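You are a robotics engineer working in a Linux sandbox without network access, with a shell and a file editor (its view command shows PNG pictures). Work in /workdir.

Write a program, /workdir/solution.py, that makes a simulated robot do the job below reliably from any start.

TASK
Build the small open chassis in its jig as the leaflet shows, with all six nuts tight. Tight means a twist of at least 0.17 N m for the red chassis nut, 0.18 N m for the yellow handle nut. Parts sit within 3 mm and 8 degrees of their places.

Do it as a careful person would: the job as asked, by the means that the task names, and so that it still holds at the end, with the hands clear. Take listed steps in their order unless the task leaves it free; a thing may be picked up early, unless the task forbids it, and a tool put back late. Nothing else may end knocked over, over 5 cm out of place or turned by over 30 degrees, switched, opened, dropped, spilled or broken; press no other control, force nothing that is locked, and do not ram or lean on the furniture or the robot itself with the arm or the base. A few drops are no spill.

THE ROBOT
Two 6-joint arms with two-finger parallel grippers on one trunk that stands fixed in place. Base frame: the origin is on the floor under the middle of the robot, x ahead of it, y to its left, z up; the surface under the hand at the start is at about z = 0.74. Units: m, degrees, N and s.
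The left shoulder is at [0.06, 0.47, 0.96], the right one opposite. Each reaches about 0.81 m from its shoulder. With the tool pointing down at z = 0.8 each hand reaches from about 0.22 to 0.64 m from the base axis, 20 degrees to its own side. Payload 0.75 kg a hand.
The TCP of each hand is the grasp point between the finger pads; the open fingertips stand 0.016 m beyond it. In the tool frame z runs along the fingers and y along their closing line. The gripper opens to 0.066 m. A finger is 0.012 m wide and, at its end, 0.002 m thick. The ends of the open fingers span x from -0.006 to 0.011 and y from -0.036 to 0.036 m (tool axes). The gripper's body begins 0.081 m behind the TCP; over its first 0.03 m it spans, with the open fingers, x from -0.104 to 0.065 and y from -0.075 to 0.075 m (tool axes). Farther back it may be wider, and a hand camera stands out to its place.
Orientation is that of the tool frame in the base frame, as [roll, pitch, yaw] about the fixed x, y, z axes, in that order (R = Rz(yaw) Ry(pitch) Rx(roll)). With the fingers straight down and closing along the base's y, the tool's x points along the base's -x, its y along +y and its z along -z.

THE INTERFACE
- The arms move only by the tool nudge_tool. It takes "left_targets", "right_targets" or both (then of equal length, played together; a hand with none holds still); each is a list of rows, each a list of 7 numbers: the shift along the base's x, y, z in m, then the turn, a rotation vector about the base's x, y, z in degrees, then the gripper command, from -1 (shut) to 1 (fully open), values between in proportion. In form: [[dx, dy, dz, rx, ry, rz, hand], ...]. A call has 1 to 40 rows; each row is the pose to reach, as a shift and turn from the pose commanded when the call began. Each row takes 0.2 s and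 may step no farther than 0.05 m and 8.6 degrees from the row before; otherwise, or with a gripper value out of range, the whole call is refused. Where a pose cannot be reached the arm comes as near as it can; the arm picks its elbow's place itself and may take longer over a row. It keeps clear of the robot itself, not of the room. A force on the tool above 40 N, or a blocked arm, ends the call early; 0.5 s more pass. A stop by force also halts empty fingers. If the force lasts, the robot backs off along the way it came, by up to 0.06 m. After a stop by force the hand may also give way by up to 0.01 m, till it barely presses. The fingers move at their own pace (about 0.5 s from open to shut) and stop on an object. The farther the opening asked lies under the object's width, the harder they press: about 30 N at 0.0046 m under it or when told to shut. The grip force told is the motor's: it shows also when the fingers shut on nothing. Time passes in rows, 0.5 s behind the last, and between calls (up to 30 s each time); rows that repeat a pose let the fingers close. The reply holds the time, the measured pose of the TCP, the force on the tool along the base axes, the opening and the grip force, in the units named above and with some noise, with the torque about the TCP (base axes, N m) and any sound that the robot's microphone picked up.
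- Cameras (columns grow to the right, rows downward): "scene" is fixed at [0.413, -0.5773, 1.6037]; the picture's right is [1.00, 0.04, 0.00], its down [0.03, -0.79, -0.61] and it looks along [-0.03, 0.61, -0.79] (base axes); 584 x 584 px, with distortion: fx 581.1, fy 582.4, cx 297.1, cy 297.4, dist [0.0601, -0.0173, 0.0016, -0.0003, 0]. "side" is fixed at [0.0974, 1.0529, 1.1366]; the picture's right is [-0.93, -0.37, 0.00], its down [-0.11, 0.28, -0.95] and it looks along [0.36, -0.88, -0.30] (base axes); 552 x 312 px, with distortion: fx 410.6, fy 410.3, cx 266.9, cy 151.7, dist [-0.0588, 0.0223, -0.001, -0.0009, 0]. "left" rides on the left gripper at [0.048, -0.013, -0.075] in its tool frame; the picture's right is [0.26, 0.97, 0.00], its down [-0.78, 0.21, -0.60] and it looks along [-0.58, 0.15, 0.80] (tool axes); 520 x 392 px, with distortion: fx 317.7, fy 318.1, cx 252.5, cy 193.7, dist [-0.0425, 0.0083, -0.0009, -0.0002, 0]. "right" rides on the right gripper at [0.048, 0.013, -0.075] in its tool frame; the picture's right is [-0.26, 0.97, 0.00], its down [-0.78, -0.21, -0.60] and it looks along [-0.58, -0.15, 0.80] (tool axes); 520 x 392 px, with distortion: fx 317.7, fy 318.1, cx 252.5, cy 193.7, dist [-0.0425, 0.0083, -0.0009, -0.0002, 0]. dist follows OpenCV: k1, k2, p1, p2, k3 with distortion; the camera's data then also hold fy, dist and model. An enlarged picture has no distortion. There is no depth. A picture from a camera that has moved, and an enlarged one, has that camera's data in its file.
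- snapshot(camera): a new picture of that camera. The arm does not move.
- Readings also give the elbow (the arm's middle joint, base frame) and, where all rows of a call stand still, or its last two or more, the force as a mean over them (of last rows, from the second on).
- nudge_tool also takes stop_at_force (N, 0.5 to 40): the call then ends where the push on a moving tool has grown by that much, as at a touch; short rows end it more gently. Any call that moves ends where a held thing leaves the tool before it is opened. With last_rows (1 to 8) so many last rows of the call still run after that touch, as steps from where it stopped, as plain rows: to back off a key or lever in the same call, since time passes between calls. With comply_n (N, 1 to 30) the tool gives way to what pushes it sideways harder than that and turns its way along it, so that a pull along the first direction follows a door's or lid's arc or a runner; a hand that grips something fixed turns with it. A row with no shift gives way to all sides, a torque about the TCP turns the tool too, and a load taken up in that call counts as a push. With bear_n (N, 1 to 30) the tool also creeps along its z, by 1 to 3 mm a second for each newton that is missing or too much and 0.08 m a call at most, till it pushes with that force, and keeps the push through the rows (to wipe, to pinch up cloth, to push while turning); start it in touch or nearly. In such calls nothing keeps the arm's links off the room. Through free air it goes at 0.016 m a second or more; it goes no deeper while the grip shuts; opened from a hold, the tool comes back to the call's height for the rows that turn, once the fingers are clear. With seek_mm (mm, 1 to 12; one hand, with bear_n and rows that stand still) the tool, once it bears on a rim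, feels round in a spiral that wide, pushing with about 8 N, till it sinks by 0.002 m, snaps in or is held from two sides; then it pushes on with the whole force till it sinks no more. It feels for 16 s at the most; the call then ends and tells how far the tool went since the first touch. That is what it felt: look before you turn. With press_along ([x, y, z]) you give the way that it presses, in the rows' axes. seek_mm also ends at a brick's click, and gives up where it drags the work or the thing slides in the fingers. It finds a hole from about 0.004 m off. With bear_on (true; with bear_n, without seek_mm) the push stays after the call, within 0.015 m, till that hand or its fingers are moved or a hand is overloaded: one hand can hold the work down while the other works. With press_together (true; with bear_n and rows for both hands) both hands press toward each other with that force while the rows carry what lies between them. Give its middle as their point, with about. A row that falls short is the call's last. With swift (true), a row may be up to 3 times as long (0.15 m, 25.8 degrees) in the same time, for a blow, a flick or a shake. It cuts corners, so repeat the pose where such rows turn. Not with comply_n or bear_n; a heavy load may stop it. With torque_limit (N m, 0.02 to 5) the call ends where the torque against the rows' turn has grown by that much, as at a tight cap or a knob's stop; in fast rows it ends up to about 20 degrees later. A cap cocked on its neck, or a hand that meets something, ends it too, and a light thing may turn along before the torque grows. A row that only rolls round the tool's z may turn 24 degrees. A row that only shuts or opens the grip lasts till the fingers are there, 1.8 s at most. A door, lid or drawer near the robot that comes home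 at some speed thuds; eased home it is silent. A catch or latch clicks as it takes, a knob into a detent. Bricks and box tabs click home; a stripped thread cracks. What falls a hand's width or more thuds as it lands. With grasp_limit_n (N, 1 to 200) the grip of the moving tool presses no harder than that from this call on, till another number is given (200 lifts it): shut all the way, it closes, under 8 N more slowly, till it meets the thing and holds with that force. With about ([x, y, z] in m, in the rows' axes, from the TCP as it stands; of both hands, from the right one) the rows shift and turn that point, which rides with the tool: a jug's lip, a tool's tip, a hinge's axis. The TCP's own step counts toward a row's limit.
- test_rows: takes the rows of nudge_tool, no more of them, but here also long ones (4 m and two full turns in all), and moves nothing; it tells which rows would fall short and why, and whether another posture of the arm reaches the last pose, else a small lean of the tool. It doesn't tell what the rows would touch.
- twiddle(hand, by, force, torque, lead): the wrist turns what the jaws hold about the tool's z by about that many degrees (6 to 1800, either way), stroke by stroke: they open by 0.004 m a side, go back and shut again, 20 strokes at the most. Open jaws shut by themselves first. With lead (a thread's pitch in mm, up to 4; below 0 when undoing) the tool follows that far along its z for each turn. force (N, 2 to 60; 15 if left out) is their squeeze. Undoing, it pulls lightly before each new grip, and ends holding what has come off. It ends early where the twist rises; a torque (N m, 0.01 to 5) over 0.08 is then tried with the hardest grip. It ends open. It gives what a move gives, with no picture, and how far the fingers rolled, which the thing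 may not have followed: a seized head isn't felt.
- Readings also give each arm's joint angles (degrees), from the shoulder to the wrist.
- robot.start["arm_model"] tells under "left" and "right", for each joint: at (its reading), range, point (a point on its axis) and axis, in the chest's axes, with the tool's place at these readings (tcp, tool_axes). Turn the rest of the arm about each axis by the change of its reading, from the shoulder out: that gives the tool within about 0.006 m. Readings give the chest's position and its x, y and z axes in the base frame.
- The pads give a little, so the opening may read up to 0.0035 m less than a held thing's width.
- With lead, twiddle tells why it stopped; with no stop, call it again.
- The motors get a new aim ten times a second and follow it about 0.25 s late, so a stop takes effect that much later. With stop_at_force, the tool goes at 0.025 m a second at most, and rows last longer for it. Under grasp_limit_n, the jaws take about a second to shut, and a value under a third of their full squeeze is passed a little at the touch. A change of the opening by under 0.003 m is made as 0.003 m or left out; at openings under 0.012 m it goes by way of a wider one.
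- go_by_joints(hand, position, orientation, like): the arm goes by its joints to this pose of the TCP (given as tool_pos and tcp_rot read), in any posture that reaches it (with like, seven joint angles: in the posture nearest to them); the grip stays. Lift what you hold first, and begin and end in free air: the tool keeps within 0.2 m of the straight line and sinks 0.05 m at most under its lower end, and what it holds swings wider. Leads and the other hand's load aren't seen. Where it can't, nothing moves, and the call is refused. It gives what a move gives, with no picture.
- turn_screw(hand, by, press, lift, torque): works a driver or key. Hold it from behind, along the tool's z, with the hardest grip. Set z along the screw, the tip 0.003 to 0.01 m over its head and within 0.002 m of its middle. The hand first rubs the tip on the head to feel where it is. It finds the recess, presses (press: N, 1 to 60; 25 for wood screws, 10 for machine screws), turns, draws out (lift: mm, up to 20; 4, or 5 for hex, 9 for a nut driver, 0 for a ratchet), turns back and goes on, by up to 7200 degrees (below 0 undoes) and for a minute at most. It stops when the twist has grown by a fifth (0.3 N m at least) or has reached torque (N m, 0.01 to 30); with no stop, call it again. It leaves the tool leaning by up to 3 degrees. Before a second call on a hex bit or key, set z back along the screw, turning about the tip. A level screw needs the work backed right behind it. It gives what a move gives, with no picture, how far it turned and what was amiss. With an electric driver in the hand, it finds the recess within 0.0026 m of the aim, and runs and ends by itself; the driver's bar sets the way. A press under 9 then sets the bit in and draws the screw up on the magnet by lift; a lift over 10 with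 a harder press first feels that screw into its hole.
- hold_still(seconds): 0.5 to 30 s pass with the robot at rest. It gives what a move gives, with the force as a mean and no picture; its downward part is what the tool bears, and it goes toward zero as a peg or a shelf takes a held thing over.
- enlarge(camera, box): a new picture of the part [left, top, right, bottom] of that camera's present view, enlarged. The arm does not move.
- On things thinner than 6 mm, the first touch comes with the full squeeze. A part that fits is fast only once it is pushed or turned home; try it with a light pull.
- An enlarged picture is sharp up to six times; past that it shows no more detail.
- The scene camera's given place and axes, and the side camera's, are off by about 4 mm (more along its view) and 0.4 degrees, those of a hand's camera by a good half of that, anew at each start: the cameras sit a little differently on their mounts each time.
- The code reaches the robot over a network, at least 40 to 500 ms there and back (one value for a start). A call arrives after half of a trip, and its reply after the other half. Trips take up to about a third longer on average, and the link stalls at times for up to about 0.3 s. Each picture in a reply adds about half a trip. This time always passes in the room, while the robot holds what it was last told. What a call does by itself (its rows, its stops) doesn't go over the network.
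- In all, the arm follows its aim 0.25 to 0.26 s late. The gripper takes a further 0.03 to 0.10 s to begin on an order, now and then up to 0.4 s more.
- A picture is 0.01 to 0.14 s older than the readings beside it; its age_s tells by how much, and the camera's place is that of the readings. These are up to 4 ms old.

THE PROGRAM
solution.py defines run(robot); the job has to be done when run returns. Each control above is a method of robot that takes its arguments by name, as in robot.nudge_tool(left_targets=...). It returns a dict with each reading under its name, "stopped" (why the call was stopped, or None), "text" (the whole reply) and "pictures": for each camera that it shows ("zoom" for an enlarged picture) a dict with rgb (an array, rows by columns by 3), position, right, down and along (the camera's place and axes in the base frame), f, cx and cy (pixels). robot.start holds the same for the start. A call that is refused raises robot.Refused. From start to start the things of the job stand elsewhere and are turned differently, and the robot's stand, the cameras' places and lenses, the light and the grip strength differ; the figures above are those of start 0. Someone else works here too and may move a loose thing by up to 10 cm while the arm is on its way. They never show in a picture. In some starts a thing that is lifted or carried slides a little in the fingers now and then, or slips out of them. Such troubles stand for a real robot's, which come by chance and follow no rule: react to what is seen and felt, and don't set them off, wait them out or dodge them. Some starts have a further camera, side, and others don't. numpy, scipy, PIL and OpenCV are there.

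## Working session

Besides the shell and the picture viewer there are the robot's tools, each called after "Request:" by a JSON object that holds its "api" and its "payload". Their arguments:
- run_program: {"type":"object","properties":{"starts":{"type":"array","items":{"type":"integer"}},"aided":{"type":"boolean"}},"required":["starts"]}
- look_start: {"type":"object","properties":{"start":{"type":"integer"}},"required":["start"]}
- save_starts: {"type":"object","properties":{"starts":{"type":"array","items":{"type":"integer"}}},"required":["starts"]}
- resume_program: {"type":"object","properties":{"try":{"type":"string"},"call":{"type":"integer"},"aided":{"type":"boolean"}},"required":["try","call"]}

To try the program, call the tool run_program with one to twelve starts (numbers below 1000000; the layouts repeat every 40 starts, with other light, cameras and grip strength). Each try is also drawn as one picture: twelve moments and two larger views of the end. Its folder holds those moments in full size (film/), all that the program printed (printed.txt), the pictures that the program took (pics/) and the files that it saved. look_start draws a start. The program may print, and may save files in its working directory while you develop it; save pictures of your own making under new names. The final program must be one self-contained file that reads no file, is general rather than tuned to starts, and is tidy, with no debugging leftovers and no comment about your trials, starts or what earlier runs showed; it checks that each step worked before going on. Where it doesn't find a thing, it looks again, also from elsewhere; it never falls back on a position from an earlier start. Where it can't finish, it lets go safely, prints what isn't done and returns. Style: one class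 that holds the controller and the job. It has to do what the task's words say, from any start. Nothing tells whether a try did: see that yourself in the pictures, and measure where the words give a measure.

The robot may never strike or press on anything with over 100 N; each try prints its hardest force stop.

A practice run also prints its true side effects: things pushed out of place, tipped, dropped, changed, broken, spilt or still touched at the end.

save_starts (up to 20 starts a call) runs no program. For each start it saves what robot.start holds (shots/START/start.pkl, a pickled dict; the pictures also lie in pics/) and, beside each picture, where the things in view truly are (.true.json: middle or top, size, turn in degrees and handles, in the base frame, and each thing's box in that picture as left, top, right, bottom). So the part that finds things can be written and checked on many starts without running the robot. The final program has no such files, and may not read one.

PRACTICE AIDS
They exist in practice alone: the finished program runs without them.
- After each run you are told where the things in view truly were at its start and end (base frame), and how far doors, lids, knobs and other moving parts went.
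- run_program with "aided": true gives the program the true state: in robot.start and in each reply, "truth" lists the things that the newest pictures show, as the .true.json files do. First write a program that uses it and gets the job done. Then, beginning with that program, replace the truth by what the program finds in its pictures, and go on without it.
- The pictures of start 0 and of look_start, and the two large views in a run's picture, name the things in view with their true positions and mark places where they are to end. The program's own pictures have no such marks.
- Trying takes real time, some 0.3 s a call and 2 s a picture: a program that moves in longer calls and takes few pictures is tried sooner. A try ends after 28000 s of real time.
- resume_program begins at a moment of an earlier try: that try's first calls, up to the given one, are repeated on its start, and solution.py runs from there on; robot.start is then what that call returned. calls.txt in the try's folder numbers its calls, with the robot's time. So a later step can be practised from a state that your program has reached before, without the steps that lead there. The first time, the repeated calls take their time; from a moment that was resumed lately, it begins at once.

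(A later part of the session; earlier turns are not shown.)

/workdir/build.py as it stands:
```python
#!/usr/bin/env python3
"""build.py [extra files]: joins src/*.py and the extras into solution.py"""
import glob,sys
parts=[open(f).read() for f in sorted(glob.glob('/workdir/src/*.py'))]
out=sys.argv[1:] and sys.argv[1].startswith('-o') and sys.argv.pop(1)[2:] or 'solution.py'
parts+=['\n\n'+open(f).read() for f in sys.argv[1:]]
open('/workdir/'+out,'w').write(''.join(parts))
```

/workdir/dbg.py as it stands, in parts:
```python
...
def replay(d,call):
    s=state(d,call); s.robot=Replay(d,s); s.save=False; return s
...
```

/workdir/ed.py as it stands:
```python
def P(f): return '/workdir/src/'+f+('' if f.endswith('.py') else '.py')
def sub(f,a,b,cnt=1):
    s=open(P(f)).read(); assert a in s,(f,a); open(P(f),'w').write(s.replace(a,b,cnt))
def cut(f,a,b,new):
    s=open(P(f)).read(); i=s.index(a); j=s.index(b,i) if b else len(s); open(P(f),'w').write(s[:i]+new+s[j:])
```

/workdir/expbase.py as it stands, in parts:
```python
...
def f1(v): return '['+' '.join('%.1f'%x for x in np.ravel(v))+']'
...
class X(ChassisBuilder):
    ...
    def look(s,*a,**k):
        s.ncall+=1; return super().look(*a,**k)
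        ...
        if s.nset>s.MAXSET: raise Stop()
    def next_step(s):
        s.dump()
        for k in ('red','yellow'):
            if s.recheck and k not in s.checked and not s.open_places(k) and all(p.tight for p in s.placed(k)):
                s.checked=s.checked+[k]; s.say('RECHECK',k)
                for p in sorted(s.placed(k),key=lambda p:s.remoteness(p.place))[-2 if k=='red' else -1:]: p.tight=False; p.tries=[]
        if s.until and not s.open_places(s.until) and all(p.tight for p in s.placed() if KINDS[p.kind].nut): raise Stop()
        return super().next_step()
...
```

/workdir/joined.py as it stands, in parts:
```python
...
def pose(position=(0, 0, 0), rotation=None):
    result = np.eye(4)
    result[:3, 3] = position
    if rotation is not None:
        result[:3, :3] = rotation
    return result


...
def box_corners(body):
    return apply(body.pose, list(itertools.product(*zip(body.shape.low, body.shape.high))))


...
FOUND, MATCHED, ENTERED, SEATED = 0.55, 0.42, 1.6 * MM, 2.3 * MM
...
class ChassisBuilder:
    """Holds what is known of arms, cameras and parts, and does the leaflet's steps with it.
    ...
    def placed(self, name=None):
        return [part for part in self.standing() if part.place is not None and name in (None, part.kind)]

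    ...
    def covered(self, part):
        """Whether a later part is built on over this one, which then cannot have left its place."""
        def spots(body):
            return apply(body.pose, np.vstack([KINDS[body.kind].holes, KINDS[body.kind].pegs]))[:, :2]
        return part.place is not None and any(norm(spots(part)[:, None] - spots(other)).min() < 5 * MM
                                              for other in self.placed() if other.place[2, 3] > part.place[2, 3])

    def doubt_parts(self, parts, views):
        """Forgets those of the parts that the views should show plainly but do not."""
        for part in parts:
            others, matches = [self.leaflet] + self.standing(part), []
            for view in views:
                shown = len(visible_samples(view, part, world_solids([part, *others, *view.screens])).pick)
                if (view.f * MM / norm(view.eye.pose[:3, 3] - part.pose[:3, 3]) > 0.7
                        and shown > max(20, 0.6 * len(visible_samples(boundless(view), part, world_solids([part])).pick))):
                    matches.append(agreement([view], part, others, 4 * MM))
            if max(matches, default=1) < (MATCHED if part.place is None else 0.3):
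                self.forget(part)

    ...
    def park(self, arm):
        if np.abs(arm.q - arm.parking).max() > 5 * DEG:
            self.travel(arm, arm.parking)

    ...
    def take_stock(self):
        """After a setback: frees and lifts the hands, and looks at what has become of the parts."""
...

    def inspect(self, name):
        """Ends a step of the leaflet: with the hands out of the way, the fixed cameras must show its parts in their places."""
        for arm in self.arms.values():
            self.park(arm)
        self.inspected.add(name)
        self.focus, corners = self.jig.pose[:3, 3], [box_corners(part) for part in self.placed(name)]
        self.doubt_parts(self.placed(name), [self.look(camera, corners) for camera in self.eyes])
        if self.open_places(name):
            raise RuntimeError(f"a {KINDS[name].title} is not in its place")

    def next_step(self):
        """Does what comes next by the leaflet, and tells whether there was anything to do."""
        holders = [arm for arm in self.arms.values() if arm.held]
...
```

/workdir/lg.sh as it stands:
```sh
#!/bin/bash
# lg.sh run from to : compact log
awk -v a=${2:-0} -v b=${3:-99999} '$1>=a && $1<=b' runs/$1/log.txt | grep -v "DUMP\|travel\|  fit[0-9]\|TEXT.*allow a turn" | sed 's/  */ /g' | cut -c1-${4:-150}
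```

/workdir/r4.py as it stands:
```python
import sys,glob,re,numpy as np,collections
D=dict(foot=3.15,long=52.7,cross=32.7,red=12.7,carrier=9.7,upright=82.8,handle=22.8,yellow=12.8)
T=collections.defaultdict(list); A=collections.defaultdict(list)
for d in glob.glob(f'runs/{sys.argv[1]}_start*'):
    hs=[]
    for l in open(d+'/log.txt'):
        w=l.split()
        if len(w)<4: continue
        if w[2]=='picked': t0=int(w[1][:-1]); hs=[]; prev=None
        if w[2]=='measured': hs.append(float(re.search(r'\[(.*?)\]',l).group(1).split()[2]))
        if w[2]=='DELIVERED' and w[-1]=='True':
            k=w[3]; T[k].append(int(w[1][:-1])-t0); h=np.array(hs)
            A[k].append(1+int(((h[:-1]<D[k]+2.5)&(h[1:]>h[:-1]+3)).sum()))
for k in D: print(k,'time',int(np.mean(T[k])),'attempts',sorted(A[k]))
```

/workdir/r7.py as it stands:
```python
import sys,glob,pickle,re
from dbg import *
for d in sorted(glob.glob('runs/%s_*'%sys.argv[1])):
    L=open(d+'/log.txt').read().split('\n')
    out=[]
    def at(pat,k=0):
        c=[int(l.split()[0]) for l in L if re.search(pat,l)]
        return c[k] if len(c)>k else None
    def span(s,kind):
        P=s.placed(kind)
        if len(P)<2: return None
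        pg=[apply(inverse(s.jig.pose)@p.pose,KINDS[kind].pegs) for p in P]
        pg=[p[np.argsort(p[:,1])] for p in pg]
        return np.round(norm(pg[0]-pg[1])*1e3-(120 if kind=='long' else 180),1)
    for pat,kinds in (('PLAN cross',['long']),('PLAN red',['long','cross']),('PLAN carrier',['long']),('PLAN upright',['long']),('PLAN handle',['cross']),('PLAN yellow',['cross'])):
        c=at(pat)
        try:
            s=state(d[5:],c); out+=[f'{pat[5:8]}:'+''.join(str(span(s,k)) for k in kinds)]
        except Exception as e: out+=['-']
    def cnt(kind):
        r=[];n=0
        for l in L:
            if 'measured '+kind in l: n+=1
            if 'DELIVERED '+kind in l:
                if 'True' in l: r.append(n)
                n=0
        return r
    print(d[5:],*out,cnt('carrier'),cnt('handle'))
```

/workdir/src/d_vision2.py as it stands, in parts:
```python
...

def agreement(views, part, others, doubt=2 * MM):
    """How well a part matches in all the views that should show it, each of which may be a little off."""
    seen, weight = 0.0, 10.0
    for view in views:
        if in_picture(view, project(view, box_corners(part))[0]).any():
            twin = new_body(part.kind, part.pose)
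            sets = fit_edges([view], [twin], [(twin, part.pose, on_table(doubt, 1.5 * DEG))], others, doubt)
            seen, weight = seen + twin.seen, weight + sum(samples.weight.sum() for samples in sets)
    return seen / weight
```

View /tmp/v.png

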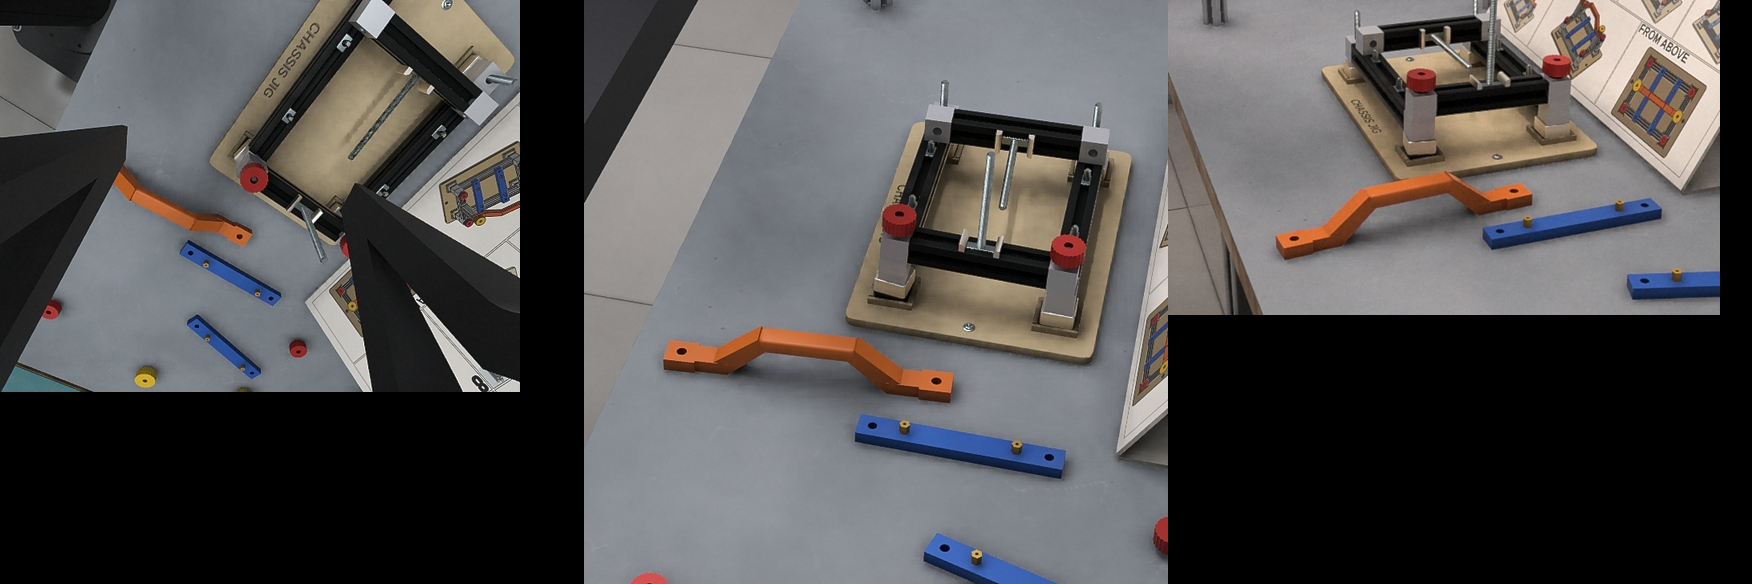

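```bash
cd /workdir; grep -A1 SURVEY runs/034_start120/log.txt | grep -o "^ *[0-9]* \|SURVEY.*\|cross[^ ]* [^a-z]*" | tr '\n' ' ' | cut -c1-900; echo; cat src/d_vision2.py | sed -n '/def agreement/,/^def /p'; ls runs/034_start120 | grep state_107; cat > r16.py <<'E'
from dbg import *
s=replay('034_start120',1075)
g=ChassisBuilder.doubt_parts.__globals__; old=g['agreement']
def spy(v,p,*a,**k):
    r=old(v,p,*a,**k)
    if p.place is not None: print(p.kind,f1(p.place[:2,3]*1e3),'%.2f'%r)
    return r
g['agreement']=spy
ChassisBuilder.take_stock(s)
E
OMP_NUM_THREADS=1 python3 r16.py | cut -c1-150
```

```text
  43  SURVEY None missing {} 76s   43  cross[18.1 287.2 -0.0 0.0]  cross[72.6 390.9 -0.0 0.0]   384  SURVEY [532.3 550.0 888.3] missing {} 67s  384  cross*[0.6 -90.6 42.6 0.0]  cross[34.5 407.5 -1.0 0.5]  857  SURVEY [421.5 63.9 802.5] missing {} 2s  857  cross*[0.8 -88.8 42.6 0.0]  cross*[0.8 91.2 42.6 0.0]   888  SURVEY [421.5 63.9 802.5] missing {} 1s  888  cross*[0.9 -89.4 42.6 0.0]  cross*[0.2 89.1 42.6 0.0]  1081  SURVEY [421.5 63.9 802.5] missing {} 3s 1081  cross*[0.7 -90.0 42.6 0.0]  cross*[3.1 86.4 42.6 0.0]  

def agreement(views, part, others, doubt=2 * MM):
    """How well a part matches in all the views that should show it, each of which may be a little off."""
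    seen, weight = 0.0, 10.0
    for view in views:
        if in_picture(view, project(view, box_corners(part))[0]).any():
            twin = new_body(part.kind, part.pose)
            sets = fit_edges([view], [twin], [(twin, part.pose, on_table(doubt, 1.5 * DEG))], others, doubt)
            seen, weight = seen + twin.seen, weight + sum(samples.weight.sum() for samples in sets)
    return seen / weight


state_1075_2197.3_-43.pkl
1078  2206s   travel left [-50.2 29.2 55.5 0.9 101.4 22.1] [-0.0 -0.1 -0.2 0.2 0.2 -0.0] 0.2s
cross [0.0 90.0] 0.23
cross [0.0 90.0] 0.19
cross [0.0 90.0] 0.46
red [60.0 -90.0] 0.68
red [60.0 -90.0] 0.66
red [-60.0 -90.0] 0.61
red [-60.0 -90.0] 0.68
red [-60.0 -90.0] 0.66
1081  2206s SURVEY [421.5 63.9 802.5] missing {} 2s
1081  2206s     carrier[79.3 -339.6 0.0 0.0] carrier[12.8 -228.9 0.0 0.0] upright[146.3 254.3 -0.0 0.0] handle[-102.7 -183.4 0.0 0.0] yellow[13.0 -449
```

```bash
cd /workdir; for r in 132 139 137; do echo $r; grep -h "STROKES\|TIGHT\|SETBACK\|wriggled\|PULLED\|DELIVERED red" runs/034_start$r/log.txt | sed 's/  */ /g' | cut -c1-70 | awk '$1>490' | tr '\n' ';'; echo; done; python3 r7.py 034 | tail -14; python3 r4.py 034 | tail -12
```

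```text
132
 533 1005s DELIVERED red [60.3 -89.6 68.7 -0.0 0.0 105.2] True; 534 1008s STROKES left lean 50 -52 30; 978 1852s PULLED True; 983 1855s TIGHT red [60.7 -89.5 62.9 -0.1 0.2 103.2];1020 1922s DELIVERED red [-59.2 -90.1 68.8 0.0 0.0 -0.1] True;1021 1926s STROKES left lean 15 -50 45;1109 2122s wriggled;1288 2465s PULLED True;1293 2468s TIGHT red [-59.1 -90.8 62.8 -0.1 -0.1 2.2];1317 2529s DELIVERED red [-190.1 -101.2 -0.0 -0.0 0.0 47.3] False;1357 2599s DELIVERED red [59.7 90.0 68.7 -0.0 0.0 44.7] True;1358 2603s STROKES left lean 25 -56 45;1443 2777s wriggled;
139
 520 1036s DELIVERED red [61.3 -89.8 68.7 0.0 -0.0 59.6] True; 521 1040s STROKES right lean 50 -272 36; 832 1674s PULLED True; 837 1677s TIGHT red [60.9 -89.5 62.8 -0.2 -0.2 60.5]; 859 1726s DELIVERED red [-188.0 -79.7 0.0 0.0 0.0 60.5] False; 902 1805s DELIVERED red [59.5 90.4 68.9 0.0 -0.0 59.7] True; 903 1809s STROKES left lean 40 -52 45; 990 2001s wriggled;1179 2392s PULLED True;1184 2395s TIGHT red [59.3 90.6 62.8 -0.0 -0.3 58.6];1250 2500s DELIVERED red [-59.1 -90.9 68.7 0.0 -0.0 60.2] True;1251 2504s STROKES right lean 10 -320 45;1336 2691s wriggled;
137
 493 751s DELIVERED red [-149.2 -258.3 -0.0 -0.0 -0.0 58.7] False; 542 819s DELIVERED red [59.4 -89.6 68.8 -0.0 -0.0 59.5] True; 543 822s STROKES left lean 50 -52 40; 838 1359s PULLED True; 843 1362s TIGHT red [60.1 -90.1 62.8 0.0 -0.4 58.1]; 895 1432s DELIVERED red [-60.6 -89.7 68.7 -0.0 -0.0 74.7] True; 896 1435s STROKES left lean 10 -60 45; 983 1611s wriggled;1153 1918s PULLED True;1158 1921s TIGHT red [-60.2 -90.0 62.8 -0.3 -0.0 77.6];1181 1973s DELIVERED red [-191.5 -140.2 -0.0 -0.0 -0.0 77.8] False;1231 2042s DELIVERED red [60.2 89.5 68.9 -0.0 -0.0 120.0] True;1232 2045s STROKES left lean 10 -63 45;1473 2491s PULLED True;1478 2494s TIGHT red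 [59.9 90.0 62.9 -0.4 -0.1 118.4];1501 2546s DELIVERED red [-191.6 -139.8 -0.0 -0.0 -0.0 78.7] False;1538 2602s DELIVERED red [-59.8 90.1 68.8 -0.0 -0.0 103.8] True;1539 2605s STROKES left lean 0 -228 315;1554 2639s SETBACK RuntimeError('stopped in row 21 (left hand): the he;1564 2654s STROKES left lean 10 -247 225;1716 2973s PULLED True;1721 2976s TIGHT red [-59.9 90.1 62.8 -0.4 -0.2 101.8];
034_start120 cro:[-0.2 -0.7] red:[-0.2 -0.7][0.1] - - - - [] []
034_start122 cro:[0.8 0.8] red:[1.  0.1][-1.7] car:[ 1.5 -0.1] - - - [10, 5] []
034_start125 cro:[-0.2  0.4] red:[-0.2  0.1][-0.8] car:[-1. -1.] - - - [5, 6] []
034_start126 cro:[-0.8 -0.7] red:[-1.1 -0.7][-0.3] - - - - [] []
034_start129 cro:[ 0.  -0.1] red:[0.5 0.1][-0.9] car:[-0.4 -0.5] - - - [5, 5] []
034_start132 cro:[0.4 0.2] red:[ 0.1 -0.1][0.4] - - - - [] []
034_start134 cro:[-0.8 -0.9] red:[-0.4 -0.8][-0.6] - - - - [] []
034_start135 cro:[0.6 0.8] red:[0.7 0.7][-0.1] car:[0.6 0.3] - - - [7, 5] []
034_start137 cro:[0.4 0.5] red:[0.2 0.2][-0.9] car:[0.8 0. ] - - - [] []
034_start138 cro:[ 0.  -0.2] red:[-0.8 -0.3][0.3] car:[1.2 3.3] - - - [7, 6] []
034_start139 cro:[0.2 0.4] red:[-0.9 -0.2][-0.3] - - - - [] []
034_start50 cro:[-0.4 -0.4] red:[-0.9 -0.7][-0.7] - - - - [] []
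foot time 36 attempts [1, 1, 1, 1, 1, 1, 1, 1, 1, 1, 1, 1, 1, 1, 1, 1, 1, 1, 1, 1, 1, 1, 1, 1, 1, 1, 1, 1, 1, 1, 1, 1, 1, 1, 1, 1, 1, 1, 2, 2, 2, 2, 2, 2, 2, 2, 2, 2]
long time 39 attempts [1, 1, 1, 1, 1, 1, 1, 1, 1, 1, 1, 1, 1, 1, 1, 1, 1, 1, 1, 1, 1, 1, 1, 1]
cross time 39 attempts [1, 1, 1, 1, 1, 1, 1, 1, 1, 1, 1, 1, 1, 1, 1, 1, 1, 1, 1, 1, 1, 1, 1, 1]
red time 41 attempts [1, 2, 2, 2, 2, 2, 2, 2, 2, 2, 2, 2, 2, 2, 2, 2, 2, 2, 2, 2, 2, 2, 2, 2, 2, 2, 2, 2, 2, 2, 2, 2, 2, 2, 2, 3, 3, 7]
carrier time 34 attempts [1, 1, 1, 1, 1, 1, 1, 1, 1, 2]
numpy/_core/fromnumeric.py:3860: RuntimeWarning: Mean of empty slice.
  return _methods._mean(a, axis=axis, dtype=dtype,
numpy/_core/_methods.py:144: RuntimeWarning: invalid value encountered in scalar divide
  ret = ret.dtype.type(ret / rcount)
Traceback (most recent call last):
  File "/workdir/r4.py", line 14, in <module>
    for k in D: print(k,'time',int(np.mean(T[k])),'attempts',sorted(A[k]))
                               ~~~^^^^^^^^^^^^^^^
ValueError: cannot convert float NaN to integer
```

```bash
cd /workdir; cat r4.py | head -14; cat r7.py; ./lg.sh 034_start138 1315 1500 130 | grep -v settle
```

```text
import sys,glob,re,numpy as np,collections
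D=dict(foot=3.15,long=52.7,cross=32.7,red=12.7,carrier=9.7,upright=82.8,handle=22.8,yellow=12.8)
T=collections.defaultdict(list); A=collections.defaultdict(list)
for d in glob.glob(f'runs/{sys.argv[1]}_start*'):
    hs=[]
    for l in open(d+'/log.txt'):
        w=l.split()
        if len(w)<4: continue
        if w[2]=='picked': t0=int(w[1][:-1]); hs=[]; prev=None
        if w[2]=='measured': hs.append(float(re.search(r'\[(.*?)\]',l).group(1).split()[2]))
        if w[2]=='DELIVERED' and w[-1]=='True':
            k=w[3]; T[k].append(int(w[1][:-1])-t0); h=np.array(hs)
            A[k].append(1+int(((h[:-1]<D[k]+2.5)&(h[1:]>h[:-1]+3)).sum()))
for k in D: print(k,'time',int(np.mean(T[k])),'attempts',sorted(A[k]))
import sys,glob,pickle,re
from dbg import *
for d in sorted(glob.glob('runs/%s_*'%sys.argv[1])):
    L=open(d+'/log.txt').read().split('\n')
    out=[]
    def at(pat,k=0):
        c=[int(l.split()[0]) for l in L if re.search(pat,l)]
        return c[k] if len(c)>k else None
    def span(s,kind):
        P=s.placed(kind)
        if len(P)<2: return None
        pg=[apply(inverse(s.jig.pose)@p.pose,KINDS[kind].pegs) for p in P]
        pg=[p[np.argsort(p[:,1])] for p in pg]
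        return np.round(norm(pg[0]-pg[1])*1e3-(120 if kind=='long' else 180),1)
    for pat,kinds in (('PLAN cross',['long']),('PLAN red',['long','cross']),('PLAN carrier',['long']),('PLAN upright',['long']),('PLAN handle',['cross']),('PLAN yellow',['cross'])):
        c=at(pat)
        try:
            s=state(d[5:],c); out+=[f'{pat[5:8]}:'+''.join(str(span(s,k)) for k in kinds)]
        except Exception as e: out+=['-']
    def cnt(kind):
        r=[];n=0
        for l in L:
            if 'measured '+kind in l: n+=1
            if 'DELIVERED '+kind in l:
                if 'True' in l: r.append(n)
                n=0
        return r
    print(d[5:],*out,cnt('carrier'),cnt('handle'))
1315 2495s INSPECT red 2 0.71 0.72 0.71 0.68 0.72
1316 2498s PLAN carrier right cost 1.8 w 18.000000000000004 tip [-20.0 0.0 3.4] lean 10 from [-50.8 -245.6 -0.0 -0.0 -0.0 173.6] t
1329 2529s picked gap 17.0 sq 32.9 tips in part [19.7 -0.2 4.0]
1334 2538s measured carrier [-0.4 0.9 19.5 -0.3 0.2 -0.8] F [-0.9 -3.0 3.1] gap 17.0
1343 2549s measured carrier [1.5 1.1 15.1 -0.7 0.3 -0.4] F [9.3 12.9 -4.2] gap 17.0
1348 2555s measured carrier [0.6 -0.7 7.9 -0.3 0.2 -0.2] F [-3.3 -5.3 2.2] gap 17.0
1352 2560s measured carrier [0.2 -1.4 4.5 -0.7 0.5 -0.2] F [-2.9 -4.3 2.8] gap 17.0
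1356 2564s measured carrier [0.2 -0.4 0.8 0.6 -0.4 -0.2] F [14.2 19.0 -3.0] gap 17.0
1357 2570s wriggled
1361 2572s measured carrier [1.4 0.0 0.4 0.1 -0.1 -0.4] F [-1.2 -2.6 4.2] gap 17.0
1366 2578s measured carrier [0.9 0.8 0.5 0.1 -0.1 -0.2] F [1.1 0.1 -6.7] gap 24.1
1366 2578s DELIVERED carrier [1.1 -35.1 42.5 -0.0 -0.0 179.6] True
1367 2582s PLAN carrier right cost 4.6 w 18.000000000000004 tip [-30.0 0.0 5.7] lean 40 from [129.6 -429.7 -0.0 -0.0 -0.0 101.9] t
1380 2621s picked gap 17.0 sq 33.1 tips in part [29.9 0.1 6.4]
1385 2630s measured carrier [-1.1 0.5 17.4 -0.7 0.1 -0.2] F [-2.7 -4.6 3.7] gap 17.0
1395 2641s measured carrier [0.8 0.5 15.3 -0.8 0.2 -0.5] F [-4.5 -13.6 -1.4] gap 17.0
1400 2648s measured carrier [0.6 0.1 7.3 -1.4 0.5 -0.3] F [1.8 4.8 2.5] gap 17.0
1404 2652s measured carrier [0.9 0.3 0.9 -0.0 -0.4 -0.2] F [9.5 24.6 -5.2] gap 17.0
1405 2658s wriggled
1409 2659s measured carrier [0.9 0.3 0.3 0.0 0.3 -0.1] F [9.4 24.3 -5.9] gap 16.6
1414 2665s measured carrier [0.8 0.8 0.1 0.3 0.1 0.1] F [9.2 23.8 -5.4] gap 23.7
1414 2665s DELIVERED carrier [1.1 35.3 42.6 -0.0 -0.0 179.7] True
1415 2669s END cpu 319
```

```bash
cd /workdir; python3 - <<'E'
from ed import *
sub('f2b_survey','if max(matches, default=1) < (MATCHED if part.place is None else 0.3):','if matches and (max(matches) if part.place is None else np.mean(matches)) < MATCHED:')
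cut('f6_job','    def inspect','    def next_step','''    def inspect(self, name):
        """Ends a step of the leaflet: with the hands out of the way, the fixed cameras must show the topmost parts in place."""
        for arm in self.arms.values():
            self.park(arm)
        self.inspected.add(name)
        self.focus, count = self.jig.pose[:3, 3], len(self.parts)
        topmost = [part for part in self.placed() if not self.covered(part)]
        self.doubt_parts(topmost, [self.look(camera, [box_corners(part) for part in topmost]) for camera in self.eyes])
        if len(self.parts) < count:
            raise RuntimeError("a part is no longer in its place")

''')
E
cat e10.py; echo 'def run(robot):
    go(robot,MAXSET=8)' > e10.py; python3 build.py devtools.py expbase.py e10.py; python3 -c "import solution"
```

```text
def run(robot): go(robot,MAXSET=6,recheck=True)
```

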